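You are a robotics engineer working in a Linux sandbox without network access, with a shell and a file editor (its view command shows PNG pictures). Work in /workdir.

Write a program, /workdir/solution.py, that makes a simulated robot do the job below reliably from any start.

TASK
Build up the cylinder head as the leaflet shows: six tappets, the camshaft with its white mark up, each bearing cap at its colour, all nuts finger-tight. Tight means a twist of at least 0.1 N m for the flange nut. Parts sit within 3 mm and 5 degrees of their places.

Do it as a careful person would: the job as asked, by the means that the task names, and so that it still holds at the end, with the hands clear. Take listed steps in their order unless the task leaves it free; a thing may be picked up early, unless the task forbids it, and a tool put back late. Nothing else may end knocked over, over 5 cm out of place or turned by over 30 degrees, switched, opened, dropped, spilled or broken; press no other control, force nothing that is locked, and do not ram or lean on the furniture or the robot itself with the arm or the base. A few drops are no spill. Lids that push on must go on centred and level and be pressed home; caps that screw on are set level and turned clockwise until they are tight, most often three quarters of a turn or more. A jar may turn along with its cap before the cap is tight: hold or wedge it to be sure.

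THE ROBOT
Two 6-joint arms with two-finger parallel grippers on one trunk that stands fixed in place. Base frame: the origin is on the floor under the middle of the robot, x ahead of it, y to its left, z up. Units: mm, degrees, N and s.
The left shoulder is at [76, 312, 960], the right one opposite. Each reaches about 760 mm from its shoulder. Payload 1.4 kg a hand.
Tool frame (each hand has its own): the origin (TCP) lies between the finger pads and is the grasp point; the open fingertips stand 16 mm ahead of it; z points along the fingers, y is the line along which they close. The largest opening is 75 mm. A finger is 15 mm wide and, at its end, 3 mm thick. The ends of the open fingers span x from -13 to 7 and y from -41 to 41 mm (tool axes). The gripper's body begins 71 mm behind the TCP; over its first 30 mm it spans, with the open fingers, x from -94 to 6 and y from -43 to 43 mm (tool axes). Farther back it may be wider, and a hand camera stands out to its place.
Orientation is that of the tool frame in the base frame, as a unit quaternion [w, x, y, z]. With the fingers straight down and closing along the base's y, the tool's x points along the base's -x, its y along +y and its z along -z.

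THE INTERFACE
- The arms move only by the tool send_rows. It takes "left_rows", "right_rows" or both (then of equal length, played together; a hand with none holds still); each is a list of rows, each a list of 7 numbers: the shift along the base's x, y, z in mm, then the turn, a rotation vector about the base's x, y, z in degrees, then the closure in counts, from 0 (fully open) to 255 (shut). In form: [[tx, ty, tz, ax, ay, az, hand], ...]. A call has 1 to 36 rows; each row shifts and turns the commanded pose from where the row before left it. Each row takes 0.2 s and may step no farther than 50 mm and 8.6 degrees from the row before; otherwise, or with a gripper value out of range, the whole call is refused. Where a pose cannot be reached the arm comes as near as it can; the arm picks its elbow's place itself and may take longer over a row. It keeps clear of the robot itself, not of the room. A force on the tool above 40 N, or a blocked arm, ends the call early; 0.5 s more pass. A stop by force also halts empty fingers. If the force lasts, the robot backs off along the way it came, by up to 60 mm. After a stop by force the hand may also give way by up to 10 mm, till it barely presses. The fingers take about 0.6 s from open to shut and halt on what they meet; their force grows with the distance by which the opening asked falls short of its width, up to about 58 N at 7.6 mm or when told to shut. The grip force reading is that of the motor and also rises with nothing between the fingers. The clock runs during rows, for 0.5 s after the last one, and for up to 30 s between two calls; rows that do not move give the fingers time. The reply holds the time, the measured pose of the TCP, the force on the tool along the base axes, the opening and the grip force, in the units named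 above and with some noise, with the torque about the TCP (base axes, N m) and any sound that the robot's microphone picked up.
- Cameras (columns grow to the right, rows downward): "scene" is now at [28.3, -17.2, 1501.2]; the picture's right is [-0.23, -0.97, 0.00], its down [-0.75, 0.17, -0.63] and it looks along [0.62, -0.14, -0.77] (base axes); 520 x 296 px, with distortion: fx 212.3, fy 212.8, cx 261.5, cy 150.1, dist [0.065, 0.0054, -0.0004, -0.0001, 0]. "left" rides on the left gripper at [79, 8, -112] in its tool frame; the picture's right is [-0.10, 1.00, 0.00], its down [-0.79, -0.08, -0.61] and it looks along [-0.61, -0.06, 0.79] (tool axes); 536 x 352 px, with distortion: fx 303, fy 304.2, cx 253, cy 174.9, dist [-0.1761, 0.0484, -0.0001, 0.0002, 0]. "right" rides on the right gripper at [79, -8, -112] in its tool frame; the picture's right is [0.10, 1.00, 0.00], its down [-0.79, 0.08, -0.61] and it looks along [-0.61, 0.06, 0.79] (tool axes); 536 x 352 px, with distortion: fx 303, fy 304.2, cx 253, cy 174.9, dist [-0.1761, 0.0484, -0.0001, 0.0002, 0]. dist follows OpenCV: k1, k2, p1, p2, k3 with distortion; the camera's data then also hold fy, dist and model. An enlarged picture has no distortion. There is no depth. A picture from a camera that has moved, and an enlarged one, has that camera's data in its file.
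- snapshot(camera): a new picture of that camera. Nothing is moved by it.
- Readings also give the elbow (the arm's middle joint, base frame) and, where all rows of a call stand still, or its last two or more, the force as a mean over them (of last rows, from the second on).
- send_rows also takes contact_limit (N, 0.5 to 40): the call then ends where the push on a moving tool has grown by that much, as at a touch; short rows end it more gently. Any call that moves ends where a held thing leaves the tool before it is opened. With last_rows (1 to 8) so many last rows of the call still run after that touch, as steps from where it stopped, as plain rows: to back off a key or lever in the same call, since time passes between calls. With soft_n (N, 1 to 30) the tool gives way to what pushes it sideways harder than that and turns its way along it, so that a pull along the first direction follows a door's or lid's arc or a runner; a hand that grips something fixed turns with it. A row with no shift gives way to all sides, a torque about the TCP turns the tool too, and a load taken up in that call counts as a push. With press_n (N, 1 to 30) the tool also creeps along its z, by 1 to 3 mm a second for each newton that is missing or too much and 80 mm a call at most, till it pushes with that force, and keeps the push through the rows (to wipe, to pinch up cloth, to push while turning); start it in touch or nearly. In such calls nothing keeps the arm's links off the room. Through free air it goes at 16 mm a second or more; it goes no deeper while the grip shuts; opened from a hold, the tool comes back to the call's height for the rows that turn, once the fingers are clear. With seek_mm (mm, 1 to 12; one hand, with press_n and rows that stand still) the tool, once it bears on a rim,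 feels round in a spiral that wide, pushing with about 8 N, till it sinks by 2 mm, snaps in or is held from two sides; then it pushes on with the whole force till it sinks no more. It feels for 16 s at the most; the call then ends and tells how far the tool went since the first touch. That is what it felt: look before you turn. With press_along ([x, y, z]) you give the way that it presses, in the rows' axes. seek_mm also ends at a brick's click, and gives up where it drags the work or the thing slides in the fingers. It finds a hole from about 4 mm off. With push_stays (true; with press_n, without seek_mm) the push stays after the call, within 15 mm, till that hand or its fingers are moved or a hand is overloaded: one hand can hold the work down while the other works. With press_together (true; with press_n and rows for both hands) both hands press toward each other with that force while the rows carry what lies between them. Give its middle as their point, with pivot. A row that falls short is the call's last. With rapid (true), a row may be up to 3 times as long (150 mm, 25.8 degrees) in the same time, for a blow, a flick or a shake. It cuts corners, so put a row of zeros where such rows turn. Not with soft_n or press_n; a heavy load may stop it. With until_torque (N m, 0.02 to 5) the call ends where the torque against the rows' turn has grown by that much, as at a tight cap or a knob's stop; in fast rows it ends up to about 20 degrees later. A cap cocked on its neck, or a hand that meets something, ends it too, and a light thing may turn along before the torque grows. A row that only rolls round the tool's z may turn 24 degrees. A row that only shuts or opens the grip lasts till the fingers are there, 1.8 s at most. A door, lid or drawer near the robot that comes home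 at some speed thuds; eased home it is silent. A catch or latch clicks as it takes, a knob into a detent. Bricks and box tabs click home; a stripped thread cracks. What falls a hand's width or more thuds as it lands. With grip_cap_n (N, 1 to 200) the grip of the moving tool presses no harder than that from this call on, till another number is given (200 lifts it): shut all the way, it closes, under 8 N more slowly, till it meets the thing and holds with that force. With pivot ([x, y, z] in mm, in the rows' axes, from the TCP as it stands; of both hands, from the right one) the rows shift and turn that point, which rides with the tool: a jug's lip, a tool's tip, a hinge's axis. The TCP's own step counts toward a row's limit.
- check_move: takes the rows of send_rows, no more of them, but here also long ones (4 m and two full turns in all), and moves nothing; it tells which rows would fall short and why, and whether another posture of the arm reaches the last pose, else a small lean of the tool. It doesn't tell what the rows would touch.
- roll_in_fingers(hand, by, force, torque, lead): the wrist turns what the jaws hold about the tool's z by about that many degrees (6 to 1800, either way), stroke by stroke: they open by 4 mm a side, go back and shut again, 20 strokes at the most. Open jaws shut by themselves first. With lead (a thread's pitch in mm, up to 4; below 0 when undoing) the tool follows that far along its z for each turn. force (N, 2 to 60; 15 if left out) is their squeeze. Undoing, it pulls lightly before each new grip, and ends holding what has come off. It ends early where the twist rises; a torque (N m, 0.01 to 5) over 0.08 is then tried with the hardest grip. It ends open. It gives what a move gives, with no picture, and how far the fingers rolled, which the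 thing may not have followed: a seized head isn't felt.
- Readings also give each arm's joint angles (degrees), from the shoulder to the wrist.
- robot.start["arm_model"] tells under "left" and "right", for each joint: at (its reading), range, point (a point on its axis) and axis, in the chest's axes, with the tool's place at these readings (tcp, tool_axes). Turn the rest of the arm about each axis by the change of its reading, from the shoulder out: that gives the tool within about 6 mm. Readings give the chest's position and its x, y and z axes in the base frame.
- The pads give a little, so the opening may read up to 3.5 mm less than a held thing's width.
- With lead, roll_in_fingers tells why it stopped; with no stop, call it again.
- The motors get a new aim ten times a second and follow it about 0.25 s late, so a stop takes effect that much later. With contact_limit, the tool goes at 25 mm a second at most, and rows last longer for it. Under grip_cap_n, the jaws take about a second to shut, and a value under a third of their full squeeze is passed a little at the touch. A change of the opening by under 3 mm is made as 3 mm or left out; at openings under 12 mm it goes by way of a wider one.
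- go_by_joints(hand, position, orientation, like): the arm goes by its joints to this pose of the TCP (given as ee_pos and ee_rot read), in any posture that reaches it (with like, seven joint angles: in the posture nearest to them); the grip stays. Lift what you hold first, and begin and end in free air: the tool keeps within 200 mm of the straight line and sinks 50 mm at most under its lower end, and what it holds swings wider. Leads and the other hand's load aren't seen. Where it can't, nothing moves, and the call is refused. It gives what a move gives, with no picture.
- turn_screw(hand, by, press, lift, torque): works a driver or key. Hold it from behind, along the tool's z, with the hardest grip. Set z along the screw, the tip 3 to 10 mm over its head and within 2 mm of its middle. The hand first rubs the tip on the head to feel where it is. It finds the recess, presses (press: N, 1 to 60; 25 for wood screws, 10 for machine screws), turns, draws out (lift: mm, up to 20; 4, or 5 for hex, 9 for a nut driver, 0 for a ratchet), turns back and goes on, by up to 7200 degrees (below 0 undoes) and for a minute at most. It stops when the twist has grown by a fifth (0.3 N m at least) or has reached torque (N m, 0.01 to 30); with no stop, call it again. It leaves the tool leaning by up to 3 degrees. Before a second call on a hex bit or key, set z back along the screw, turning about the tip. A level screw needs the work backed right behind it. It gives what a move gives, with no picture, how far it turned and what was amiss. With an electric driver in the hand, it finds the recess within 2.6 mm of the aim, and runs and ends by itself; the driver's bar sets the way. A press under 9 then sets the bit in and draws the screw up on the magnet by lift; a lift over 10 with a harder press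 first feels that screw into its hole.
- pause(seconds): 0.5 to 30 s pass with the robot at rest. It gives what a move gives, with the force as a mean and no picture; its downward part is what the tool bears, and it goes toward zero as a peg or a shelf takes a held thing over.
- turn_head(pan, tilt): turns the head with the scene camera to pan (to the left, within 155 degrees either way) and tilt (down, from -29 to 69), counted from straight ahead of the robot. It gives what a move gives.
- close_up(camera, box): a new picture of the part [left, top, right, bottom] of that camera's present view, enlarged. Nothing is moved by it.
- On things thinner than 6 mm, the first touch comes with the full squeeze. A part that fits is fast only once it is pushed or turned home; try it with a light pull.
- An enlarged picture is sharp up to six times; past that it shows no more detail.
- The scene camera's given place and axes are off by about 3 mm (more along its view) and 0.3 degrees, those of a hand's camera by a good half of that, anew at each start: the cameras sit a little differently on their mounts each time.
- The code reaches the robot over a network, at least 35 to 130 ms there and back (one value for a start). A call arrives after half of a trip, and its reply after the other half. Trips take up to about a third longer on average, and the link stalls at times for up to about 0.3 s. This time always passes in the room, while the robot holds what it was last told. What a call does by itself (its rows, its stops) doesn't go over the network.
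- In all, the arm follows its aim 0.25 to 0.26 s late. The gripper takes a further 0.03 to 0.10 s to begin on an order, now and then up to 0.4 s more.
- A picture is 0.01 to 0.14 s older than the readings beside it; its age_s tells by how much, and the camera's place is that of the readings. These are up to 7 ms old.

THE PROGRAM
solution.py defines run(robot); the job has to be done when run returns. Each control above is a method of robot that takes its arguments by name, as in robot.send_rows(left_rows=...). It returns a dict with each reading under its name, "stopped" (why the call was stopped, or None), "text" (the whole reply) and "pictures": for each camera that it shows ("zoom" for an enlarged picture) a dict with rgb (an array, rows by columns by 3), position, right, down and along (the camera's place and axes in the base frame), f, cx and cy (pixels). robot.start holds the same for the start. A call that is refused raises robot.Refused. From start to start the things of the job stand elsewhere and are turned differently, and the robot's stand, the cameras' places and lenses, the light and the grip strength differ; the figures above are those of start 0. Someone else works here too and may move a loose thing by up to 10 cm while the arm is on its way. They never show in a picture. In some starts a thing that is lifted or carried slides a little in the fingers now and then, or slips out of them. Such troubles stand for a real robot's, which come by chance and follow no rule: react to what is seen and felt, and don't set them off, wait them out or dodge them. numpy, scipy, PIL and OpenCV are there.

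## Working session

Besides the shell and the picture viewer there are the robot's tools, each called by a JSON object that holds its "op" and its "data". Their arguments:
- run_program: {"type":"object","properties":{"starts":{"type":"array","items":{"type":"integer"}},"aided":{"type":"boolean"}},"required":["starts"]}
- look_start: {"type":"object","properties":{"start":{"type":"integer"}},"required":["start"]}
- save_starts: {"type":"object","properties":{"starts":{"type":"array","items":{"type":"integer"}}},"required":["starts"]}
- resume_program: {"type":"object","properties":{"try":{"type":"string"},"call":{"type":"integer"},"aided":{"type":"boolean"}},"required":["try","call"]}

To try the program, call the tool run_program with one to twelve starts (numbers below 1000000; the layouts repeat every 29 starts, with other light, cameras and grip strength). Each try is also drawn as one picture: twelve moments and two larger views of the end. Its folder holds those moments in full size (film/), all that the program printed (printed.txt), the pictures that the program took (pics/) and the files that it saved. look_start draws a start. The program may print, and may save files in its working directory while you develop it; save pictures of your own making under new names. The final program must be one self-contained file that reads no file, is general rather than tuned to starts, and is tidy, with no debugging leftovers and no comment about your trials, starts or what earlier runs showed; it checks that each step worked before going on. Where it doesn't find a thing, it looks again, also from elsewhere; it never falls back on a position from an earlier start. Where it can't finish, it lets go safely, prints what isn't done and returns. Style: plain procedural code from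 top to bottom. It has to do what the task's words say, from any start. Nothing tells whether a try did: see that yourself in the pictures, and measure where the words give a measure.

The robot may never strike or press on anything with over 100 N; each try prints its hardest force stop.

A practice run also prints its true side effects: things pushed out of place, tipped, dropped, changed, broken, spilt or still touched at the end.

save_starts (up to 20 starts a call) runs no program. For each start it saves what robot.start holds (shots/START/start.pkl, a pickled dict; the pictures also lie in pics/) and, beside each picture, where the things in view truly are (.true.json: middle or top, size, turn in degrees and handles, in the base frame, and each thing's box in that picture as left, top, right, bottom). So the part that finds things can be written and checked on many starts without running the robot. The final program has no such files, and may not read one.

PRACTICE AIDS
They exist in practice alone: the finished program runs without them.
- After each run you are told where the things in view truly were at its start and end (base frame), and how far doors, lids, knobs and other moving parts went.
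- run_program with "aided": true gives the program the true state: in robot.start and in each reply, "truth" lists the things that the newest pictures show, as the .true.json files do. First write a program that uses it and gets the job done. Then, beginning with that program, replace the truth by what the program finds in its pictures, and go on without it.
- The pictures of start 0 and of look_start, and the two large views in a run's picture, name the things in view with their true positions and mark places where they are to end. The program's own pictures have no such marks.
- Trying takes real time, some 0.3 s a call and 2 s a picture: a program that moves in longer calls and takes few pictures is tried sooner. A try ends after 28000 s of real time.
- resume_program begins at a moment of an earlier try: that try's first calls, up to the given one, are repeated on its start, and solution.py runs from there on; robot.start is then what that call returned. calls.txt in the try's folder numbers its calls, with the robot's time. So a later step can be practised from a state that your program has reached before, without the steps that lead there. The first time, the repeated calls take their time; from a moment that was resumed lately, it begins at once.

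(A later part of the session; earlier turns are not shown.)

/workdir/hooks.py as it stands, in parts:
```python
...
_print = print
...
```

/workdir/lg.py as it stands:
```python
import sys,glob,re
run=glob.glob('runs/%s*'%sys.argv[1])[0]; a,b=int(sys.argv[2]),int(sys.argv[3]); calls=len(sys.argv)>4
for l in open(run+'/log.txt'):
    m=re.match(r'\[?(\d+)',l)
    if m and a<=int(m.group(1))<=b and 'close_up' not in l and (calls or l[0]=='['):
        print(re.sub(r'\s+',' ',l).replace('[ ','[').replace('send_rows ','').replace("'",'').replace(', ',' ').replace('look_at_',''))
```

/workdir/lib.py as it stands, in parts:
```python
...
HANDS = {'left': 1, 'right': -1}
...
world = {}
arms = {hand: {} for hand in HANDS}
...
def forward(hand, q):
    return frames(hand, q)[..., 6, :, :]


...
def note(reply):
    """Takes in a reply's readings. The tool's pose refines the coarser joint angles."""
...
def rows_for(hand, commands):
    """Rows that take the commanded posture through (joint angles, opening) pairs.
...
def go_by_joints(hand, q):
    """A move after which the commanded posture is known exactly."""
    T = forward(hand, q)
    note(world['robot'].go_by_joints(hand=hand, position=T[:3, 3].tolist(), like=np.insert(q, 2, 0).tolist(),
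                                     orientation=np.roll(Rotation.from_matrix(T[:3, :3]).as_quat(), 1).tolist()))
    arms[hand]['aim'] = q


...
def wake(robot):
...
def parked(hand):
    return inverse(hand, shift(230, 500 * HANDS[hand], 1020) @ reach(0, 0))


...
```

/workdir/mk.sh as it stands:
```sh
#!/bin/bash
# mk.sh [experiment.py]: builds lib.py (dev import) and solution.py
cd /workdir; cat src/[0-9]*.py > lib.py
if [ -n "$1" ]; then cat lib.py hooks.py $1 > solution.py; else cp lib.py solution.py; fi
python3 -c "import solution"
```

{"op": "run_program", "data": {"starts": [180,196,174,189,195,177,181,183]}}

```text
start 180: the program ran to its end; ended at 964 s after 673 calls; force stops 0; side effects: none; picture: runs/048_start180/film.png
truly, at the start (base frame, mm): bucket tappet middle [451.0, 193.0, 752.0], turned 149.0 degrees; bucket tappet middle [562.0, 229.0, 752.0], turned -88.0 degrees; bucket tappet middle [678.0, 215.0, 752.0], turned -63.0 degrees; bucket tappet middle [508.0, 209.0, 752.0], turned -64.0 degrees; camshaft middle [359.0, -151.0, 775.0], turned -95.0 degrees; red-marked bearing cap middle [515.0, -256.0, 749.0], turned 107.0 degrees; yellow-marked bearing cap middle [746.0, -396.0, 749.0], turned 127.0 degrees; blue-marked bearing cap middle [619.0, -226.0, 749.0], turned 126.0 degrees; flange nut middle [350.0, 167.0, 745.0], turned -79.0 degrees; flange nut middle [382.0, 205.0, 745.0], turned -88.0 degrees; flange nut middle [342.0, 218.0, 745.0], turned -37.0 degrees; flange nut middle [406.0, 65.0, 745.0], turned -103.0 degrees; flange nut middle [457.0, 242.0, 745.0], turned -28.0 degrees; flange nut middle [526.0, 354.0, 745.0], turned -153.0 degrees; camshaft cradle middle [358.0, -164.0, 757.0],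 turned -95.0 degrees
truly, at the end (base frame, mm): bucket tappet middle [575.0, -20.0, 828.0], turned 160.0 degrees; bucket tappet middle [575.0, 60.0, 828.0], turned -140.0 degrees; bucket tappet middle [575.0, 20.0, 828.0], turned -25.0 degrees; bucket tappet middle [575.0, -100.0, 828.0], turned 7.0 degrees; bucket tappet middle [575.0, -60.0, 828.0], turned -64.0 degrees; bucket tappet middle [575.0, 100.0, 828.0], turned 171.0 degrees; camshaft middle [465.0, -160.0, 761.0], turned -98.0 degrees; red-marked bearing cap middle [515.0, -256.0, 749.0], turned 107.0 degrees; yellow-marked bearing cap middle [746.0, -396.0, 749.0], turned 127.0 degrees; blue-marked bearing cap middle [619.0, -226.0, 749.0], turned 126.0 degrees; flange nut middle [350.0, 167.0, 745.0], turned -79.0 degrees; flange nut middle [382.0, 205.0, 745.0], turned -88.0 degrees; flange nut middle [342.0, 218.0, 745.0], turned -37.0 degrees; flange nut middle [406.0, 65.0, 745.0], turned -103.0 degrees; flange nut middle [457.0, 242.0, 745.0], turned -28.0 degrees; flange nut middle [526.0, 354.0, 745.0], turned -153.0 degrees
At the tappet: the tappet is not where it was
At the camshaft: the camshaft has slipped out
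At the camshaft: the camshaft does not go in
At the camshaft: no hand can bring the camshaft to its place
At the camshaft: no hand can bring the camshaft to its place
At the camshaft: no hand can bring the camshaft to its place
At the camshaft: no hand can bring the camshaft to its place
At the camshaft: no hand can bring the camshaft to its place
At the camshaft: no hand can bring the camshaft to its place
At the camshaft: the camshaft is not where it was
At the camshaft: no hand can bring the camshaft to its place
At the camshaft: the camshaft is not where it was
At the camshaft: no hand can bring the camshaft to its place
At the camshaft: no hand can bring the camshaft to its place
At the camshaft: no hand can bring the camshaft to its place
At the camshaft: the camshaft is not where it was
At the camshaft: no hand can bring the camshaft to its place
Giving up: the camshaft could not be fitted
Not done: the camshaft at (0, 0) on the head
Not done: the red cap at (0, 80) on the head
Not done: the yellow cap at (0, 0) on the head
Not done: the blue cap at (0, -80) on the head
Not done: the nut at (24, 0) on the head
Not done: the nut at (-24, 0) on the head
Not done: the nut at (24, 80) on the head
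Not done: the nut at (-24, 80) on the head
Not done: the nut at (24, -80) on the head
Not done: the nut at (-24, -80) on the head

start 196: the program ran to its end; ended at 1458 s after 946 calls; force stops 0; side effects: none; picture: runs/048_start196/film.png
truly, at the start (base frame, mm): bucket tappet middle [451.0, 192.0, 752.0], turned 42.0 degrees; bucket tappet middle [436.0, 248.0, 752.0], turned -58.0 degrees; bucket tappet middle [466.0, 326.0, 752.0], turned -142.0 degrees; bucket tappet middle [545.0, 206.0, 752.0], turned 158.0 degrees; bucket tappet middle [549.0, 270.0, 752.0], turned -77.0 degrees; bucket tappet middle [593.0, 354.0, 752.0], turned -56.0 degrees; camshaft middle [360.0, -175.0, 775.0], turned -99.0 degrees; red-marked bearing cap middle [610.0, -351.0, 749.0], turned -35.0 degrees; yellow-marked bearing cap middle [503.0, -317.0, 749.0], turned -4.0 degrees; blue-marked bearing cap middle [726.0, -232.0, 749.0], turned 20.0 degrees; flange nut middle [324.0, 144.0, 745.0], turned -29.0 degrees; flange nut middle [320.0, 255.0, 745.0], turned 154.0 degrees; flange nut middle [339.0, 327.0, 745.0], turned -6.0 degrees; flange nut middle [298.0, 36.0, 745.0], turned -62.0 degrees; flange nut middle [496.0, 244.0, 745.0], turned 45.0 degrees; flange nut middle [338.0, 215.0, 745.0], turned -7.0 degrees
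truly, at the end (base frame, mm): bucket tappet middle [525.0, -100.0, 828.0], turned 141.0 degrees; bucket tappet middle [525.0, -20.0, 828.0], turned -128.0 degrees; bucket tappet middle [525.0, 60.0, 828.0], turned 103.0 degrees; bucket tappet middle [525.0, -60.0, 828.0], turned 119.0 degrees; bucket tappet middle [525.0, 100.0, 828.0], turned -138.0 degrees; camshaft middle [525.0, 13.0, 855.0], turned -90.0 degrees; red-marked bearing cap middle [525.0, 80.0, 864.0], turned -89.0 degrees; yellow-marked bearing cap middle [525.0, 0.0, 864.0], turned -90.0 degrees; blue-marked bearing cap middle [726.0, -232.0, 749.0], turned 20.0 degrees; flange nut middle [324.0, 144.0, 745.0], turned -29.0 degrees; flange nut middle [320.0, 255.0, 745.0], turned 154.0 degrees; flange nut middle [339.0, 327.0, 745.0], turned -6.0 degrees; flange nut middle [298.0, 36.0, 745.0], turned -62.0 degrees; flange nut middle [338.0, 215.0, 745.0], turned -7.0 degrees
 there: stopped in row 1 (right hand): the arm was blocked; the commanded pose is now the measured one
While clearing away: the right arm did not get there: stopped in row 1 (right hand): the arm was blocked; the commanded pose is now the measured one
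At the blue cap: the right arm did not get there: stopped in row 19 (right hand): the arm was blocked; the commanded pose is now the measured one
While clearing away: the right arm did not get there: stopped in row 1 (right hand): the arm was blocked; the commanded pose is now the measured one
While clearing away: the right arm did not get there: stopped in row 1 (right hand): the arm was blocked; the commanded pose is now the measured one
At the blue cap: no blue cap is to be found
At the blue cap: the right arm did not get there: stopped in row 19 (right hand): the arm was blocked; the commanded pose is now the measured one
While clearing away: the right arm did not get there: stopped in row 19 (right hand): the arm was blocked; the commanded pose is now the measured one
At the blue cap: the right arm did not get there: stopped in row 19 (right hand): the arm was blocked; the commanded pose is now the measured one
While clearing away: the right arm did not get there: stopped in row 19 (right hand): the arm was blocked; the commanded pose is now the measured one
At the blue cap: the right arm did not get there: stopped in row 19 (right hand): the arm was blocked; the commanded pose is now the measured one
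At the blue cap: no blue cap is to be found
At the blue cap: the right arm did not get there: stopped in row 19 (right hand): the arm was blocked; the commanded pose is now the measured one
While clearing away: the right arm did not get there: stopped in row 19 (right hand): the arm was blocked; the commanded pose is now the measured one
At the blue cap: the right arm did not get there: stopped in row 19 (right hand): the arm was blocked; the commanded pose is now the measured one
At the blue cap: the right arm did not get there: stopped in row 19 (right hand): the arm was blocked; the commanded pose is now the measured one
At the blue cap: no blue cap is to be found
Giving up: the blue cap could not be fitted
Not done: the blue cap at (0, -80) on the head
Not done: the nut at (24, 0) on the head
Not done: the nut at (-24, 0) on the head
Not done: the nut at (24, 80) on the head
Not done: the nut at (-24, 80) on the head
Not done: the nut at (24, -80) on the head
Not done: the nut at (-24, -80) on the head

start 174: the program ran to its end; ended at 3461 s after 1601 calls; force stops 0; side effects: none; picture: runs/048_start174/film.png
truly, at the start (base frame, mm): bucket tappet middle [530.0, 177.0, 752.0], turned 26.0 degrees; bucket tappet middle [591.0, 196.0, 752.0], turned -96.0 degrees; bucket tappet middle [507.0, 381.0, 752.0], turned -110.0 degrees; bucket tappet middle [704.0, 173.0, 752.0], turned 15.0 degrees; bucket tappet middle [646.0, 196.0, 752.0], turned 131.0 degrees; bucket tappet middle [603.0, 290.0, 752.0], turned -96.0 degrees; camshaft middle [429.0, -342.0, 775.0], turned -94.0 degrees; red-marked bearing cap middle [542.0, -425.0, 749.0], turned 129.0 degrees; yellow-marked bearing cap middle [755.0, -303.0, 749.0], turned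 -129.0 degrees; flange nut middle [492.0, 103.0, 745.0], turned -146.0 degrees; flange nut middle [402.0, 340.0, 745.0], turned 18.0 degrees; flange nut middle [461.0, 249.0, 745.0], turned 62.0 degrees; flange nut middle [398.0, 93.0, 745.0], turned 1.0 degrees; flange nut middle [435.0, 205.0, 745.0], turned 135.0 degrees; flange nut middle [486.0, 298.0, 745.0], turned 30.0 degrees; camshaft cradle middle [428.0, -356.0, 757.0], turned -94.0 degrees
truly, at the end (base frame, mm): bucket tappet middle [625.0, -30.0, 828.0], turned 13.0 degrees; bucket tappet middle [625.0, -110.0, 828.0], turned -127.0 degrees; bucket tappet middle [625.0, -70.0, 828.0], turned -103.0 degrees; bucket tappet middle [625.0, -150.0, 828.0], turned 22.0 degrees; bucket tappet middle [625.0, 50.0, 828.0], turned 84.0 degrees; bucket tappet middle [625.0, 10.0, 828.0], turned -143.0 degrees; camshaft middle [625.0, -37.0, 855.0], turned -90.0 degrees; red-marked bearing cap middle [625.0, 30.0, 864.0], turned 89.0 degrees; yellow-marked bearing cap middle [625.0, -50.0, 864.0], turned -90.0 degrees; blue-marked bearing cap middle [625.0, -130.0, 864.0], turned 90.0 degrees; flange nut middle [601.0, -50.0, 879.0], turned 173.0 degrees; flange nut middle [601.0, -130.0, 879.0], turned -156.0 degrees; flange nut middle [649.0, -130.0, 879.0], turned 27.0 degrees; flange nut middle [649.0, -50.0, 879.0], turned -10.0 degrees; flange nut middle [601.0, 30.0, 879.0], turned -71.0 degrees; flange nut middle [649.0, 30.0, 879.0], turned -76.0 degrees
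At the nut: the nut is not where it was
The head is built up and all nuts are tight.

start 189: the program ran to its end; ended at 2657 s after 1481 calls; force stops 0; side effects: none; picture: runs/048_start189/film.png
truly, at the start (base frame, mm): bucket tappet middle [391.0, 153.0, 752.0], turned 29.0 degrees; bucket tappet middle [540.0, 218.0, 752.0], turned 93.0 degrees; bucket tappet middle [358.0, 374.0, 752.0], turned -136.0 degrees; bucket tappet middle [594.0, 204.0, 752.0], turned 43.0 degrees; bucket tappet middle [688.0, 273.0, 752.0], turned -14.0 degrees; bucket tappet middle [506.0, 296.0, 752.0], turned 178.0 degrees; camshaft middle [393.0, -293.0, 775.0], turned -99.0 degrees; yellow-marked bearing cap middle [608.0, -359.0, 749.0], turned -103.0 degrees; blue-marked bearing cap middle [505.0, -302.0, 749.0], turned -128.0 degrees; flange nut middle [386.0, 257.0, 745.0], turned -154.0 degrees; flange nut middle [359.0, 316.0, 745.0], turned 91.0 degrees; flange nut middle [457.0, 385.0, 745.0], turned -73.0 degrees; flange nut middle [393.0, 66.0, 745.0], turned 143.0 degrees; flange nut middle [452.0, 184.0, 745.0], turned -173.0 degrees; flange nut middle [546.0, 337.0, 745.0], turned 92.0 degrees; camshaft cradle middle [391.0, -306.0, 757.0], turned -99.0 degrees
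truly, at the end (base frame, mm): bucket tappet middle [575.0, 10.0, 828.0], turned 38.0 degrees; bucket tappet middle [575.0, 50.0, 828.0], turned 64.0 degrees; bucket tappet middle [575.0, -150.0, 828.0], turned -115.0 degrees; bucket tappet middle [575.0, -30.0, 828.0], turned -20.0 degrees; bucket tappet middle [575.0, -110.0, 828.0], turned -63.0 degrees; bucket tappet middle [575.0, -70.0, 828.0], turned 178.0 degrees; camshaft middle [575.0, -36.0, 855.0], turned -90.0 degrees; red-marked bearing cap middle [575.0, 30.0, 864.0], turned -89.0 degrees; yellow-marked bearing cap middle [575.0, -50.0, 864.0], turned -90.0 degrees; blue-marked bearing cap middle [575.0, -130.0, 864.0], turned -90.0 degrees; flange nut middle [551.0, 30.0, 879.0], turned -29.0 degrees; flange nut middle [599.0, -130.0, 879.0], turned -68.0 degrees; flange nut middle [545.0, 57.0, 837.0], turned -158.0 degrees; flange nut middle [599.0, -50.0, 879.0], turned 110.0 degrees; flange nut middle [551.0, -50.0, 879.0], turned 174.0 degrees; flange nut middle [599.0, 30.0, 879.0], turned 90.0 degrees
At the tappet: the tappet is not where it was
At the nut: the nut does not become tight
At the nut: the nut does not become tight
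At the nut: no hand can bring the nut to its place
At the nut: no hand can bring the nut to its place
At the nut: no hand can bring the nut to its place
At the nut: no hand can bring the nut to its place
At the nut: no hand can bring the nut to its place
At the nut: no hand can bring the nut to its place
At the nut: no hand can bring the nut to its place
At the nut: no hand can bring the nut to its place
At the nut: no hand can bring the nut to its place
At the nut: no hand can bring the nut to its place
At the nut: no hand can bring the nut to its place
At the nut: no hand can bring the nut to its place
At the nut: no hand can bring the nut to its place
At the nut: no hand can bring the nut to its place
At the nut: no hand can bring the nut to its place
At the nut: no hand can bring the nut to its place
Giving up: the nut could not be fitted
Not done: the nut at (-24, -80) on the head

start 195: the program ran to its end; ended at 2660 s after 1208 calls; force stops 0; side effects: none; picture: runs/048_start195/film.png
truly, at the start (base frame, mm): bucket tappet middle [389.0, 284.0, 752.0], turned -20.0 degrees; bucket tappet middle [458.0, 321.0, 752.0], turned 52.0 degrees; bucket tappet middle [521.0, 374.0, 752.0], turned -72.0 degrees; bucket tappet middle [603.0, 323.0, 752.0], turned -55.0 degrees; camshaft middle [349.0, -201.0, 775.0], turned -87.0 degrees; red-marked bearing cap middle [731.0, -112.0, 749.0], turned 65.0 degrees; yellow-marked bearing cap middle [482.0, -188.0, 749.0], turned 12.0 degrees; blue-marked bearing cap middle [555.0, -148.0, 749.0], turned 172.0 degrees; flange nut middle [331.0, 153.0, 745.0], turned -53.0 degrees; flange nut middle [294.0, 332.0, 745.0], turned 13.0 degrees; flange nut middle [400.0, 419.0, 745.0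], turned 73.0 degrees; flange nut middle [373.0, 226.0, 745.0], turned 145.0 degrees; flange nut middle [501.0, 470.0, 745.0], turned 88.0 degrees; camshaft cradle middle [350.0, -214.0, 757.0], turned -87.0 degrees
truly, at the end (base frame, mm): bucket tappet middle [525.0, 160.0, 828.0], turned -153.0 degrees; bucket tappet middle [525.0, 80.0, 828.0], turned 10.0 degrees; bucket tappet middle [525.0, 120.0, 828.0], turned 159.0 degrees; bucket tappet middle [525.0, 200.0, 828.0], turned 139.0 degrees; bucket tappet middle [525.0, 40.0, 828.0], turned -157.0 degrees; bucket tappet middle [525.0, 0.0, 828.0], turned -108.0 degrees; camshaft middle [525.0, 113.0, 855.0], turned -90.0 degrees; red-marked bearing cap middle [525.0, 180.0, 864.0], turned 90.0 degrees; yellow-marked bearing cap middle [525.0, 100.0, 864.0], turned 90.0 degrees; blue-marked bearing cap middle [525.0, 20.0, 864.0], turned 90.0 degrees; flange nut middle [501.0, 180.0, 879.0], turned 4.0 degrees; flange nut middle [501.0, 20.0, 879.0], turned -103.0 degrees; flange nut middle [501.0, 100.0, 879.0], turned -42.0 degrees; flange nut middle [549.0, 180.0, 879.0], turned -168.0 degrees; flange nut middle [549.0, 20.0, 879.0], turned -85.0 degrees; flange nut middle [549.0, 100.0, 879.0], turned 11.0 degrees
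At the tappet: the tappet is not where it was
The head is built up and all nuts are tight.

start 177: the program ran to its end; ended at 2906 s after 1324 calls; force stops 0; side effects: none; picture: runs/048_start177/film.png
truly, at the start (base frame, mm): bucket tappet middle [519.0, 222.0, 752.0], turned -104.0 degrees; bucket tappet middle [607.0, 339.0, 752.0], turned 162.0 degrees; bucket tappet middle [399.0, 281.0, 752.0], turned -70.0 degrees; bucket tappet middle [656.0, 236.0, 752.0], turned 109.0 degrees; bucket tappet middle [780.0, 241.0, 752.0], turned -112.0 degrees; bucket tappet middle [431.0, 417.0, 752.0], turned 167.0 degrees; camshaft middle [408.0, -194.0, 775.0], turned -91.0 degrees; red-marked bearing cap middle [630.0, -237.0, 749.0], turned -131.0 degrees; yellow-marked bearing cap middle [540.0, -452.0, 749.0], turned 23.0 degrees; blue-marked bearing cap middle [544.0, -240.0, 749.0], turned -73.0 degrees; flange nut middle [478.0, 290.0, 745.0], turned -118.0 degrees; flange nut middle [357.0, 277.0, 745.0], turned -105.0 degrees; flange nut middle [311.0, 242.0, 745.0], turned -42.0 degrees; flange nut middle [413.0, 202.0, 745.0], turned 96.0 degrees; flange nut middle [550.0, 266.0, 745.0], turned 61.0 degrees; flange nut middle [290.0, 327.0, 745.0], turned -155.0 degrees
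truly, at the end (base frame, mm): bucket tappet middle [525.0, 20.0, 828.0], turned 144.0 degrees; bucket tappet middle [525.0, 100.0, 828.0], turned 71.0 degrees; bucket tappet middle [525.0, -20.0, 828.0], turned -107.0 degrees; bucket tappet middle [525.0, -60.0, 828.0], turned 139.0 degrees; bucket tappet middle [525.0, -100.0, 828.0], turned -27.0 degrees; bucket tappet middle [525.0, 60.0, 828.0], turned 28.0 degrees; camshaft middle [525.0, 14.0, 855.0], turned -90.0 degrees; red-marked bearing cap middle [525.0, 80.0, 864.0], turned -90.0 degrees; yellow-marked bearing cap middle [525.0, -1.0, 864.0], turned 90.0 degrees; blue-marked bearing cap middle [525.0, -80.0, 864.0], turned -90.0 degrees; flange nut middle [501.0, 0.0, 879.0], turned -109.0 degrees; flange nut middle [549.0, -80.0, 879.0], turned 90.0 degrees; flange nut middle [501.0, 80.0, 879.0], turned 30.0 degrees; flange nut middle [549.0, 80.0, 879.0], turned 136.0 degrees; flange nut middle [549.0, 0.0, 879.0], turned 0.0 degrees; flange nut middle [501.0, -80.0, 879.0], turned -141.0 degrees
At the tappet: the tappet has slipped out
At the nut: the nut is not where it was
The head is built up and all nuts are tight.

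start 181: the program ran to its end; ended at 2702 s after 1273 calls; force stops 0; side effects: none; picture: runs/048_start181/film.png
truly, at the start (base frame, mm): bucket tappet middle [516.0, 140.0, 752.0], turned -49.0 degrees; bucket tappet middle [535.0, 205.0, 752.0], turned -27.0 degrees; bucket tappet middle [450.0, 368.0, 752.0], turned 50.0 degrees; bucket tappet middle [669.0, 71.0, 752.0], turned 48.0 degrees; bucket tappet middle [680.0, 141.0, 752.0], turned -37.0 degrees; bucket tappet middle [739.0, 195.0, 752.0], turned 123.0 degrees; camshaft middle [318.0, -358.0, 775.0], turned -97.0 degrees; red-marked bearing cap middle [490.0, -398.0, 749.0], turned 105.0 degrees; yellow-marked bearing cap middle [535.0, -551.0, 749.0], turned 28.0 degrees; blue-marked bearing cap middle [423.0, -307.0, 749.0], turned 16.0 degrees; flange nut middle [368.0, 131.0, 745.0], turned -109.0 degrees; flange nut middle [346.0, 175.0, 745.0], turned 41.0 degrees; flange nut middle [489.0, 260.0, 745.0], turned 70.0 degrees; flange nut middle [428.0, 62.0, 745.0], turned 37.0 degrees; flange nut middle [375.0, 30.0, 745.0], turned -72.0 degrees; flange nut middle [320.0, 320.0, 745.0], turned -113.0 degrees
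truly, at the end (base frame, mm): bucket tappet middle [525.0, -40.0, 828.0], turned -40.0 degrees; bucket tappet middle [525.0, 0.0, 828.0], turned -123.0 degrees; bucket tappet middle [525.0, -80.0, 828.0], turned -1.0 degrees; bucket tappet middle [525.0, -160.0, 828.0], turned 1.0 degrees; bucket tappet middle [525.0, -120.0, 828.0], turned 54.0 degrees; bucket tappet middle [525.0, -200.0, 828.0], turned -134.0 degrees; camshaft middle [525.0, -86.0, 855.0], turned -90.0 degrees; red-marked bearing cap middle [525.0, -20.0, 864.0], turned 89.0 degrees; yellow-marked bearing cap middle [525.0, -100.0, 864.0], turned 90.0 degrees; blue-marked bearing cap middle [525.0, -180.0, 864.0], turned 90.0 degrees; flange nut middle [501.0, -100.0, 879.0], turned -138.0 degrees; flange nut middle [549.0, -20.0, 879.0], turned 0.0 degrees; flange nut middle [549.0, -180.0, 879.0], turned 21.0 degrees; flange nut middle [501.0, -20.0, 879.0], turned 50.0 degrees; flange nut middle [549.0, -100.0, 879.0], turned -71.0 degrees; flange nut middle [501.0, -180.0, 879.0], turned 100.0 degrees
At the tappet: the tappet is not where it was
At the tappet: the tappet has slipped out
The head is built up and all nuts are tight.

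start 183: the program ran to its end; ended at 2606 s after 1202 calls; force stops 0; side effects: none; picture: runs/048_start183/film.png
truly, at the start (base frame, mm): bucket tappet middle [575.0, 176.0, 752.0], turned -99.0 degrees; bucket tappet middle [456.0, 168.0, 752.0], turned -94.0 degrees; bucket tappet middle [350.0, 273.0, 752.0], turned -140.0 degrees; bucket tappet middle [521.0, 149.0, 752.0], turned -165.0 degrees; bucket tappet middle [523.0, 301.0, 752.0], turned 77.0 degrees; bucket tappet middle [570.0, 242.0, 752.0], turned -139.0 degrees; camshaft middle [260.0, -255.0, 775.0], turned -94.0 degrees; red-marked bearing cap middle [473.0, -365.0, 749.0], turned 46.0 degrees; yellow-marked bearing cap middle [354.0, -370.0, 749.0], turned 38.0 degrees; blue-marked bearing cap middle [656.0, -208.0, 749.0], turned -58.0 degrees; flange nut middle [343.0, -78.0, 745.0], turned 141.0 degrees; flange nut middle [253.0, 63.0, 745.0], turned 57.0 degrees; flange nut middle [368.0, 178.0, 745.0], turned 142.0 degrees; flange nut middle [297.0, 55.0, 745.0], turned -126.0 degrees; flange nut middle [346.0, 49.0, 745.0], turned -139.0 degrees; flange nut middle [322.0, 171.0, 745.0], turned 121.0 degrees
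truly, at the end (base frame, mm): bucket tappet middle [475.0, -110.0, 828.0], turned 124.0 degrees; bucket tappet middle [475.0, 10.0, 828.0], turned -174.0 degrees; bucket tappet middle [475.0, -70.0, 828.0], turned -140.0 degrees; bucket tappet middle [475.0, -150.0, 828.0], turned -140.0 degrees; bucket tappet middle [475.0, 50.0, 828.0], turned 16.0 degrees; bucket tappet middle [475.0, -30.0, 828.0], turned 151.0 degrees; camshaft middle [475.0, -36.0, 855.0], turned -90.0 degrees; red-marked bearing cap middle [475.0, 30.0, 864.0], turned 91.0 degrees; yellow-marked bearing cap middle [475.0, -50.0, 864.0], turned 90.0 degrees; blue-marked bearing cap middle [475.0, -130.0, 864.0], turned -90.0 degrees; flange nut middle [451.0, -50.0, 879.0], turned 72.0 degrees; flange nut middle [499.0, -130.0, 879.0], turned -9.0 degrees; flange nut middle [499.0, 30.0, 879.0], turned 59.0 degrees; flange nut middle [451.0, -130.0, 879.0], turned -170.0 degrees; flange nut middle [499.0, -50.0, 879.0], turned -130.0 degrees; flange nut middle [451.0, 30.0, 879.0], turned 18.0 degrees
At the tappet: the tappet has slipped out
At the nut: the nut is not where it was
At the nut: the nut has slipped out
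The head is built up and all nuts are tight.
```

```bash
cd /workdir && C=330 ./py dig.py 048_start180 | head -16; C=300 ./py dig.py 048_start196 | tail -22; C=300 ./py dig.py 048_start189 | tail -18
```

```text
# runs/048_start180
[37] tappet [13. 379.] -> [0. 100.] left az -10 tilt 45 cost 24 >az-90 s7 Lw | z-12.2
[71] tappet [-23. 309.] -> [0. 60.] left az -30 tilt 38 cost 47 !![74]At the tappet: the tappet is not where it was | None
[87] tappet [-13. 229.] -> [0. 60.] left az 10 tilt 38 cost 47 >az-40 s4 Lw | z-12.2
[123] tappet [30. 280.] -> [0. 20.] left az -10 tilt 45 cost 33 >az-90 s7 >az-70 s7 Lw | z-11.0
[183] tappet [-124. 193.] -> [0. -20.] right az 50 tilt 45 cost 39 >az60 s7 Lw | z-12.2
[224] tappet [-68. 208.] -> [0. -60.] left az -50 tilt 45 cost 49 >az-50 s4 Lw | z-11.1
[261] tappet [103. 215.] -> [0. -100.] left az -10 tilt 50 via [-117. 101.] cost 38 cpu 3 D
[285] tappet [-113. 100.] -> [0. -100.] right az 20 tilt 45 cost 32 >az70 s7 Lw | z-12.5
[332] camshaft [-217. -164.] -> [0. 0.] left az -95 tilt 20 cost 25 >az0 s7 !![350]At the camshaft: the camshaft has slipped out | None
[364] camshaft [-120. -167.] -> [0. 0.] left az -100 tilt 20 cost 28 >az0 s7 Lww >az0 s7 Lww >az0 s7 Lww >az0 s7 Lww !![519]At the camshaft: the camshaft does not go in D | None
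[539] !![539]At the camshaft: no hand can bring the camshaft to its place | None
[547] !![547]At the camshaft: no hand can bring the camshaft to its place | None
[555] !![555]At the camshaft: no hand can bring the camshaft to its place | None
[563] !![563]At the camshaft: no hand can bring the camshaft to its place | None
[571] !![571]At the camshaft: no hand can bring the camshaft to its place | None
[409] red cap [85. -351.] -> [0. 80.] right az 55 tilt 50 via [-163. 1.] cost 23 D
[428] red cap [-162. 5.] -> [0. 80.] left az 0 tilt 30 cost 12 >az0 s22 L | z26.5
[462] yellow cap [-23. -316.] -> [0. 0.] right az 86 tilt 30 via [-163. 1.] cost 25 D
[479] yellow cap [-163. 3.] -> [0. 0.] left az 0 tilt 38 cost 17 >az0 s22 L | z27.5
[517] blue cap [201. -231.] -> [0. 0.] right az 20 tilt 55 via [-163. 1.] cost 62 RESCUE
[517] blue cap [201. -231.] -> [0. -80.] right az 20 tilt 55 via [-163. 1.] cost 99 !![518]At the blue cap: the right arm did not get there: stopped in row 19 (right hand): the arm was blocked; the com !![519]While clearing away: the right arm did not get there: stopped in row 1 (right hand): the ar
[531] blue cap [201. -231.] -> [0. 0.] right az 20 tilt 55 via [-163. 1.] cost 74 RESCUE
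[531] blue cap [201. -231.] -> [0. -80.] right az 20 tilt 55 via [-163. 1.] cost 112 !![532]At the blue cap: the right arm did not get there: stopped in row 19 (right hand): the arm was blocked; the com !![533]While clearing away: the right arm did not get there: stopped in row 1 (right hand): the a
[545] blue cap [201. -231.] -> [0. 0.] right az 20 tilt 55 via [-163. 1.] cost 83 RESCUE
[545] blue cap [201. -231.] -> [0. -80.] right az 20 tilt 55 via [-163. 1.] cost 120 !![546]At the blue cap: the right arm did not get there: stopped in row 19 (right hand): the arm was blocked; the com !![547]While clearing away: the right arm did not get there: stopped in row 1 (right hand): the a
[666] blue cap [201. -231.] -> [0. 0.] right az 20 tilt 55 via [-163. 1.] cost 42 RESCUE
[666] blue cap [201. -231.] -> [0. -80.] right az 20 tilt 55 via [-163. 1.] cost 79 !![667]At the blue cap: the right arm did not get there: stopped in row 19 (right hand): the arm was blocked; the com !![670]While clearing away: the right arm did not get there: stopped in row 19 (right hand): the a
[678] blue cap [201. -231.] -> [0. 0.] right az 20 tilt 55 via [-163. 1.] cost 51 RESCUE
[678] blue cap [201. -231.] -> [0. -80.] right az 20 tilt 55 via [-163. 1.] cost 88 !![679]At the blue cap: the right arm did not get there: stopped in row 19 (right hand): the arm was blocked; the com !![682]While clearing away: the right arm did not get there: stopped in row 19 (right hand): the a
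[690] blue cap [201. -231.] -> [0. 0.] right az 20 tilt 55 via [-163. 1.] cost 61 RESCUE
[690] blue cap [201. -231.] -> [0. -80.] right az 20 tilt 55 via [-163. 1.] cost 98 !![691]At the blue cap: the right arm did not get there: stopped in row 19 (right hand): the arm was blocked; the com | None V V V V V V V V V V V V V V V !![798]At the blue cap: no blue cap is to be found | None
[811] blue cap [201. -231.] -> [0. 0.] right az 20 tilt 55 via [-163. 1.] cost 37 RESCUE
[811] blue cap [201. -231.] -> [0. -80.] right az 20 tilt 55 via [-163. 1.] cost 74 !![812]At the blue cap: the right arm did not get there: stopped in row 19 (right hand): the arm was blocked; the com !![815]While clearing away: the right arm did not get there: stopped in row 19 (right hand): the a
[823] blue cap [201. -231.] -> [0. 0.] right az 20 tilt 55 via [-163. 1.] cost 47 RESCUE
[823] blue cap [201. -231.] -> [0. -80.] right az 20 tilt 55 via [-163. 1.] cost 84 !![824]At the blue cap: the right arm did not get there: stopped in row 19 (right hand): the arm was blocked; the com | None
[837] blue cap [201. -231.] -> [0. 0.] right az 20 tilt 55 via [-163. 1.] cost 57 RESCUE
[837] blue cap [201. -231.] -> [0. -80.] right az 20 tilt 55 via [-163. 1.] cost 94 !![838]At the blue cap: the right arm did not get there: stopped in row 19 (right hand): the arm was blocked; the com | None V V V V V V V V V V V V V V V !![941]At the blue cap: no blue cap is to be found !![946]Giv
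[1180] nut [-208. 166.] -> [24. -80.] right az 50 tilt 38 cost 21 >az20 s2 L | z51.8
[1217] right 45 40 -20 | z44.9 | nut z 51.4 51.2 50.1 48.8 47.7 46.4 45.2 44.9 44.7 44.5 44.2 44.2 43.9 44.1 43.8
[1323] RESCUE !![1323]At the nut: no hand can bring the nut to its place | None
[1333] RESCUE !![1333]At the nut: no hand can bring the nut to its place | None
[1344] RESCUE !![1344]At the nut: no hand can bring the nut to its place | None
[1354] RESCUE !![1354]At the nut: no hand can bring the nut to its place | None
[1365] RESCUE !![1365]At the nut: no hand can bring the nut to its place | None
[1376] RESCUE !![1376]At the nut: no hand can bring the nut to its place | None
[1387] RESCUE !![1387]At the nut: no hand can bring the nut to its place | None
[1397] RESCUE !![1397]At the nut: no hand can bring the nut to its place | None
[1408] RESCUE !![1408]At the nut: no hand can bring the nut to its place | None
[1418] RESCUE !![1418]At the nut: no hand can bring the nut to its place | None
[1428] RESCUE !![1428]At the nut: no hand can bring the nut to its place | None
[1438] RESCUE !![1438]At the nut: no hand can bring the nut to its place | None
[1449] RESCUE !![1449]At the nut: no hand can bring the nut to its place | None
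[1460] RESCUE !![1460]At the nut: no hand can bring the nut to its place | None
[1471] RESCUE !![1471]At the nut: no hand can bring the nut to its place | None
[1481] RESCUE !![1481]At the nut: no hand can bring the nut to its place !![1481]Giving up: the nut could not be fitted !![1481]Not done: the nut at (-24, -80) on the head
```

```bash
cd /workdir && N=40 C=330 ./py lg.py 048_start196 517 522 c; N=20 C=330 ./py lg.py 048_start196 666 672 c;  grep -h "blocked" runs/041_start167/log.txt | grep send_rows | head -3 | cut -c1-330
```

```text
[517] route ===== blue cap [201. -231.] -> [0. 0.] right az 20 tilt 55 via [-163. 1.] cost 62 RESCUE 
[517] route ===== blue cap [201. -231.] -> [0. -80.] right az 20 tilt 55 via [-163. 1.] cost 99 
518 {right_rows: 19} t 803.2 ([731.6 -222.7 743.2] [7.6 -0.3 -2.7] [0.01 0.08 0.03] 75.0 0.0 [4 87 0 25 22 77 -10]) [stops so far: 1 stopped in row 19 (right hand): the arm was blocked; the commanded pose is now the measured one] 
[518] TROUBLE At the blue cap: the right arm did not get there: stopped in row 19 (right hand): the arm was blocked; the commanded pose is now the measured one 
519 {right_rows: 1} t 804.5 ([729.5 -223.2 739.2] [4.9 -0.8 -2.5] [0.03 0.08 -0.03] 75.0 0.0 [4 88 0 24 23 77 -10]) [stops so far: 2 stopped in row 1 (right hand): the arm was blocked; the commanded pose is now the measured one] 
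[519] TROUBLE While clearing away: the right arm did not get there: stopped in row 1 (right hand): the arm was blocked; the commanded pose is now the measured one 
520 {right_rows: 1} t 805.7 ([724.0 -223.2 725.7] [4.6 0.8 -1.2] [0.0 0.08 0.03] 75.0 0.0 [4 89 0 22 24 77 -10]) [stops so far: 3 stopped in row 1 (right hand): the arm was blocked; the commanded pose is now the measured one] 
[520] TROUBLE While clearing away: the right arm did not get there: stopped in row 1 (right hand): the arm was blocked; the commanded pose is now the measured one 
521 {right_rows: 1} t 806.5 ([725.4 -223.3 726.6] [6.1 1.7 -2.9] [0.0 0.07 -0.04] 75.0 0.0 [4 89 0 23 24 77 -10]) [stops so far: 3] 
[521] set_fingers 75.0 
522 {right_rows: 5} t 808.6 ([765.6 -221.6 854.4] [-1.9 0.5 1.4] [-0.03 -0.04 -0.03] 75.0 0.1 [4 82 0 16 24 78 -10]) [stops so far: 4 stopped in row 5 (right hand): the arm was blocked; the commanded pose is now the measured one] 
[522] TROUBLE While clearing away: the right arm did not get there: stopped in row 5 (right hand): the arm was blocked; the commanded pose is now the measured one 
[666] recognise {camshaft: [] cap: [[201 -231]] tappet: [] nut: [[-29 243] [-186 326] [-205 254] [-187 215] [-201 144] [-227 37]]} [206. 73. 4.] 
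[666] route ===== blue cap [201. -231.] -> [0. 0.] right az 20 tilt 55 via [-163. 1.] cost 42 RESCUE 
[666] route ===== blue cap [201. -231.] -> [0. -80.] right az 20 tilt 55 via [-163. 1.] cost 79 
667 {right_rows: 19} t 1029.9 ([731.8 -225.6 767.0] [6.9 1.2 -0.9] [0.0 0.03 -0.02] 75.0 0.0 [4 82 0 30 21 78 -10]) [stops so far: 17 stopped in row 19 (right hand): the arm was blocked; the commanded pose is now the measured one] 
[667] TROUBLE At the blue cap: the right arm did not get there: stopped in row 19 (right hand): the arm was blocked; the commanded pose is now the measured one 
668 {right_rows: 1} t 1030.7 ([731.9 -225.5 767.8] [6.8 0.7 -0.1] [-0.01 0.04 0.03] 75.0 0.0 [4 82 0 30 21 78 -10]) [stops so far: 17] 
[668] set_fingers 75.0 
669 {right_rows: 5} t 1032.3 ([753.3 -225.3 844.3] [8.3 1.1 0.2] [-0.01 0.09 0.01] 75.0 0.0 [4 76 0 29 21 78 -10]) [stops so far: 17] 
670 {right_rows: 19} t 1037.2 ([220.0 -490.7 1014.1] [-2.9 2.4 -2.7] [0.0 -0.03 -0.02] 75.0 0.0 [-43 5 0 92 86 90 -44]) [stops so far: 18 stopped in row 19 (right hand): the arm was blocked; the commanded pose is now the measured one] 
[670] TROUBLE While clearing away: the right arm did not get there: stopped in row 19 (right hand): the arm was blocked; the commanded pose is now the measured one 
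[671] newly_at None 
495 send_rows {'right_rows': 17} t 852.8 ([739.9, -220.4, 791.9], [6.6, 0.8, 0.4], [-0.02, 0.02, 0.01], 74.9, 0.1, [7, 77, 0, 37, 15, 92, 1]) ['stops so far: 1', 'stopped in row 17 (right hand): the arm was blocked; the commanded pose is now the measured one']
510 send_rows {'right_rows': 17} t 871.2 ([730.8, -219.0, 767.2], [4.8, 0.8, -0.4], [0.0, -0.02, -0.01], 74.9, 0.1, [7, 80, 0, 33, 19, 92, 1]) ['stops so far: 2', 'stopped in row 17 (right hand): the arm was blocked; the commanded pose is now the measured one']
525 send_rows {'right_rows': 17} t 889.6 ([734.3, -220.6, 773.7], [3.5, 0.6, -0.3], [0.0, 0.01, -0.01], 74.9, 0.0, [7, 80, 0, 34, 18, 92, 1]) ['stops so far: 3', 'stopped in row 17 (right hand): the arm was blocked; the commanded pose is now the measured one']
```

View /workdir/runs/048_start196/film.png

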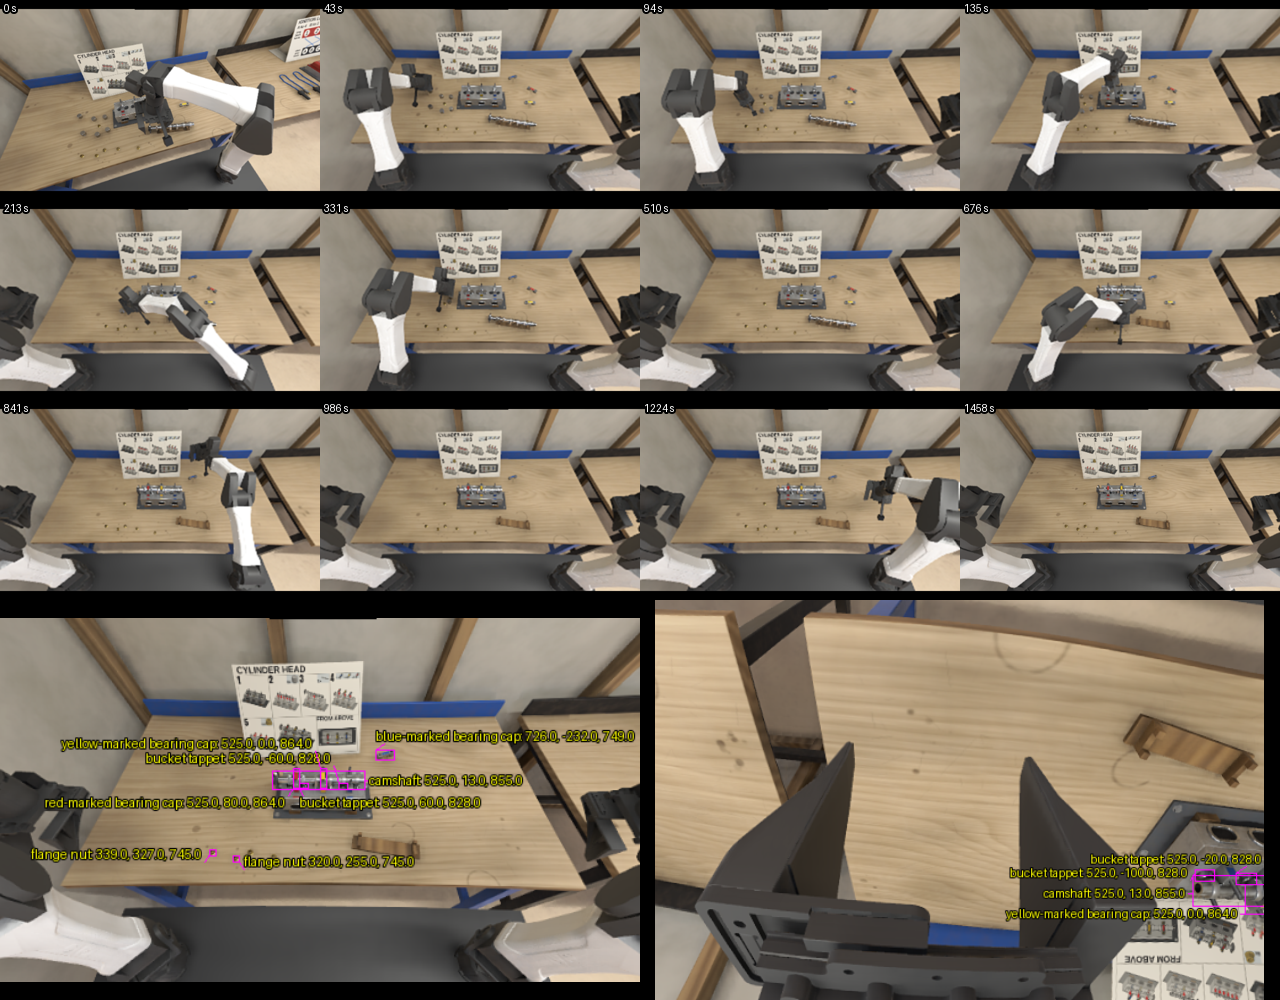

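```bash
cd /workdir && grep -h "blocked" runs/0[34]*/log.txt | grep send_rows | sed -E "s/send_rows //; s/'//g; s/the arm was blocked.*//; s/stops so far: [0-9]+, //" | awk '!s[$2 $3 $(NF-12) $(NF-11)]++' | cut -c1-190 | head -24; grep -c blocked runs/0[34]*/log.txt | grep -v ':0'
cat > exp_k.py <<'E'
def run(robot):
    wake(robot)
    h='right'; arm=arms[h]; R=world['robot']
    for hand in HANDS: go_by_joints(hand, parked(hand))
    def go(tag,cs):
        rows=rows_for(h,[(c,75) for c in cs]); aim=arm['aim']; t0=R.last['time']
        r=note(R.send_rows(right_rows=rows))
        _print(tag,len(rows),'dt %.1f'%(r['time']-t0),'aim',aim.round(1),'read-aim',(arm['read']-aim).round(1),(forward(h,arm['read'])-forward(h,aim))[:3,3].round(0),(r['stopped'] or '')[:45])
        if r['stopped']: arm['aim']=arm['read']
    P=parked(h)
    for A in ([4,70,45,12,78,-10],[4,74,36,17,78,-10],[4,76,30,21,78,-10],[4,78,26,23,78,-10],[4,60,26,40,78,-10]):
        A=np.array(A,float)
        go('out ',[P+s*(A-P) for s in (.85,.93,.98,1,1)])
        go('stay',[arm['aim']]); go('stay',[arm['aim']]*4)
        B=arm['aim']; go('back',[B+s*(P-B) for s in (.85,.93,.98,1,1)])
        go_by_joints(h,P)
E
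./mk.sh exp_k.py
```

```text
64 {left_rows: 7} t 102.1 ([377.2, 57.6, 785.4], [1.0, -1.2, -0.1], [-0.01, -0.03, 0.01], 47.9, 0.1, [18, 59, 0, 80, 59, 51, 60]) [the left forearm leant on something, up to 10 N, stopped in
443 {right_rows: 17} t 727.3 ([618.6, -10.0, 880.1], [1.9, 0.2, -1.8], [-0.08, -0.11, 0.12], 21.6, 58.1, [27, 55, 0, 57, 29, 76, -68]) [stopped in row 17 (right hand): 
495 {right_rows: 17} t 852.8 ([739.9, -220.4, 791.9], [6.6, 0.8, 0.4], [-0.02, 0.02, 0.01], 74.9, 0.1, [7, 77, 0, 37, 15, 92, 1]) [stopped in row 17 (right hand): 
510 {right_rows: 17} t 871.2 ([730.8, -219.0, 767.2], [4.8, 0.8, -0.4], [0.0, -0.02, -0.01], 74.9, 0.1, [7, 80, 0, 33, 19, 92, 1]) [stopped in row 17 (right hand): 
659 {right_rows: 17} t 1084.8 ([734.7, -218.0, 778.2], [4.2, 0.3, -1.0], [0.03, -0.02, -0.02], 74.9, 0.1, [8, 79, 0, 35, 18, 93, 1]) [stopped in row 17 (right hand): 
674 {right_rows: 17} t 1102.9 ([733.9, -221.6, 776.2], [3.0, -0.1, -0.2], [0.01, -0.01, 0.03], 74.9, 0.0, [7, 79, 0, 35, 18, 93, 1]) [stopped in row 17 (right hand): 
518 {right_rows: 19} t 803.2 ([731.6, -222.7, 743.2], [7.6, -0.3, -2.7], [0.01, 0.08, 0.03], 75.0, 0.0, [4, 87, 0, 25, 22, 77, -10]) [stopped in row 19 (right hand): 
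519 {right_rows: 1} t 804.5 ([729.5, -223.2, 739.2], [4.9, -0.8, -2.5], [0.03, 0.08, -0.03], 75.0, 0.0, [4, 88, 0, 24, 23, 77, -10]) [stopped in row 1 (right hand): 
520 {right_rows: 1} t 805.7 ([724.0, -223.2, 725.7], [4.6, 0.8, -1.2], [0.0, 0.08, 0.03], 75.0, 0.0, [4, 89, 0, 22, 24, 77, -10]) [stopped in row 1 (right hand): 
522 {right_rows: 5} t 808.6 ([765.6, -221.6, 854.4], [-1.9, 0.5, 1.4], [-0.03, -0.04, -0.03], 75.0, 0.1, [4, 82, 0, 16, 24, 78, -10]) [stopped in row 5 (right hand): 
523 {right_rows: 19} t 813.5 ([217.0, -495.7, 997.1], [-1.9, 1.8, -2.1], [-0.05, -0.06, 0.0], 75.0, 0.0, [-44, 3, 0, 98, 80, 91, -43]) [stopped in row 19 (right hand): 
532 {right_rows: 19} t 822.4 ([734.9, -223.4, 755.8], [9.4, 0.0, -2.6], [0.02, 0.04, 0.02], 75.0, 0.0, [4, 85, 0, 26, 22, 78, -10]) [stopped in row 19 (right hand): 
533 {right_rows: 1} t 823.7 ([733.2, -223.8, 754.2], [6.8, 0.4, -1.2], [0.0, 0.07, 0.0], 75.0, 0.0, [4, 86, 0, 24, 23, 78, -10]) [stopped in row 1 (right hand): 
537 {right_rows: 19} t 832.2 ([231.0, -493.2, 1034.2], [-1.9, 2.7, -3.8], [-0.05, -0.03, 0.04], 75.0, 0.0, [-42, 2, 0, 90, 85, 89, -43]) [stopped in row 19 (right hand): 
546 {right_rows: 19} t 841.0 ([732.2, -224.2, 746.1], [2.5, -0.4, -1.9], [-0.04, 0.05, -0.02], 75.0, 0.1, [4, 89, 0, 19, 26, 77, -10]) [stopped in row 19 (right hand): 
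547 {right_rows: 1} t 842.2 ([724.5, -224.9, 729.7], [2.7, 0.1, -2.4], [0.03, 0.08, -0.02], 75.0, 0.1, [4, 91, 0, 18, 27, 77, -10]) [stopped in row 1 (right hand): 
551 {right_rows: 1} t 851.0 ([208.5, -491.0, 984.8], [-1.2, 1.9, -1.9], [0.0, -0.02, 0.0], 75.0, 0.1, [-44, 3, 0, 101, 79, 92, -43]) [stopped in row 1 (right hand): 
667 {right_rows: 19} t 1029.9 ([731.8, -225.6, 767.0], [6.9, 1.2, -0.9], [0.0, 0.03, -0.02], 75.0, 0.0, [4, 82, 0, 30, 21, 78, -10]) [stopped in row 19 (right hand): 
670 {right_rows: 19} t 1037.2 ([220.0, -490.7, 1014.1], [-2.9, 2.4, -2.7], [0.0, -0.03, -0.02], 75.0, 0.0, [-43, 5, 0, 92, 86, 90, -44]) [stopped in row 19 (right hand): 
679 {right_rows: 19} t 1046.2 ([734.3, -228.0, 775.0], [2.2, 0.3, -1.6], [0.0, -0.01, -0.02], 75.0, 0.0, [4, 80, 0, 32, 20, 79, -10]) [stopped in row 19 (right hand): 
691 {right_rows: 19} t 1062.7 ([741.2, -228.3, 791.4], [6.7, 0.6, 0.2], [-0.02, 0.11, 0.0], 75.0, 0.0, [4, 79, 0, 33, 18, 79, -10]) [stopped in row 19 (right hand): 
runs/035_start121/log.txt:2
runs/041_start145/log.txt:2
runs/041_start167/log.txt:18
runs/048_start196/log.txt:50
```

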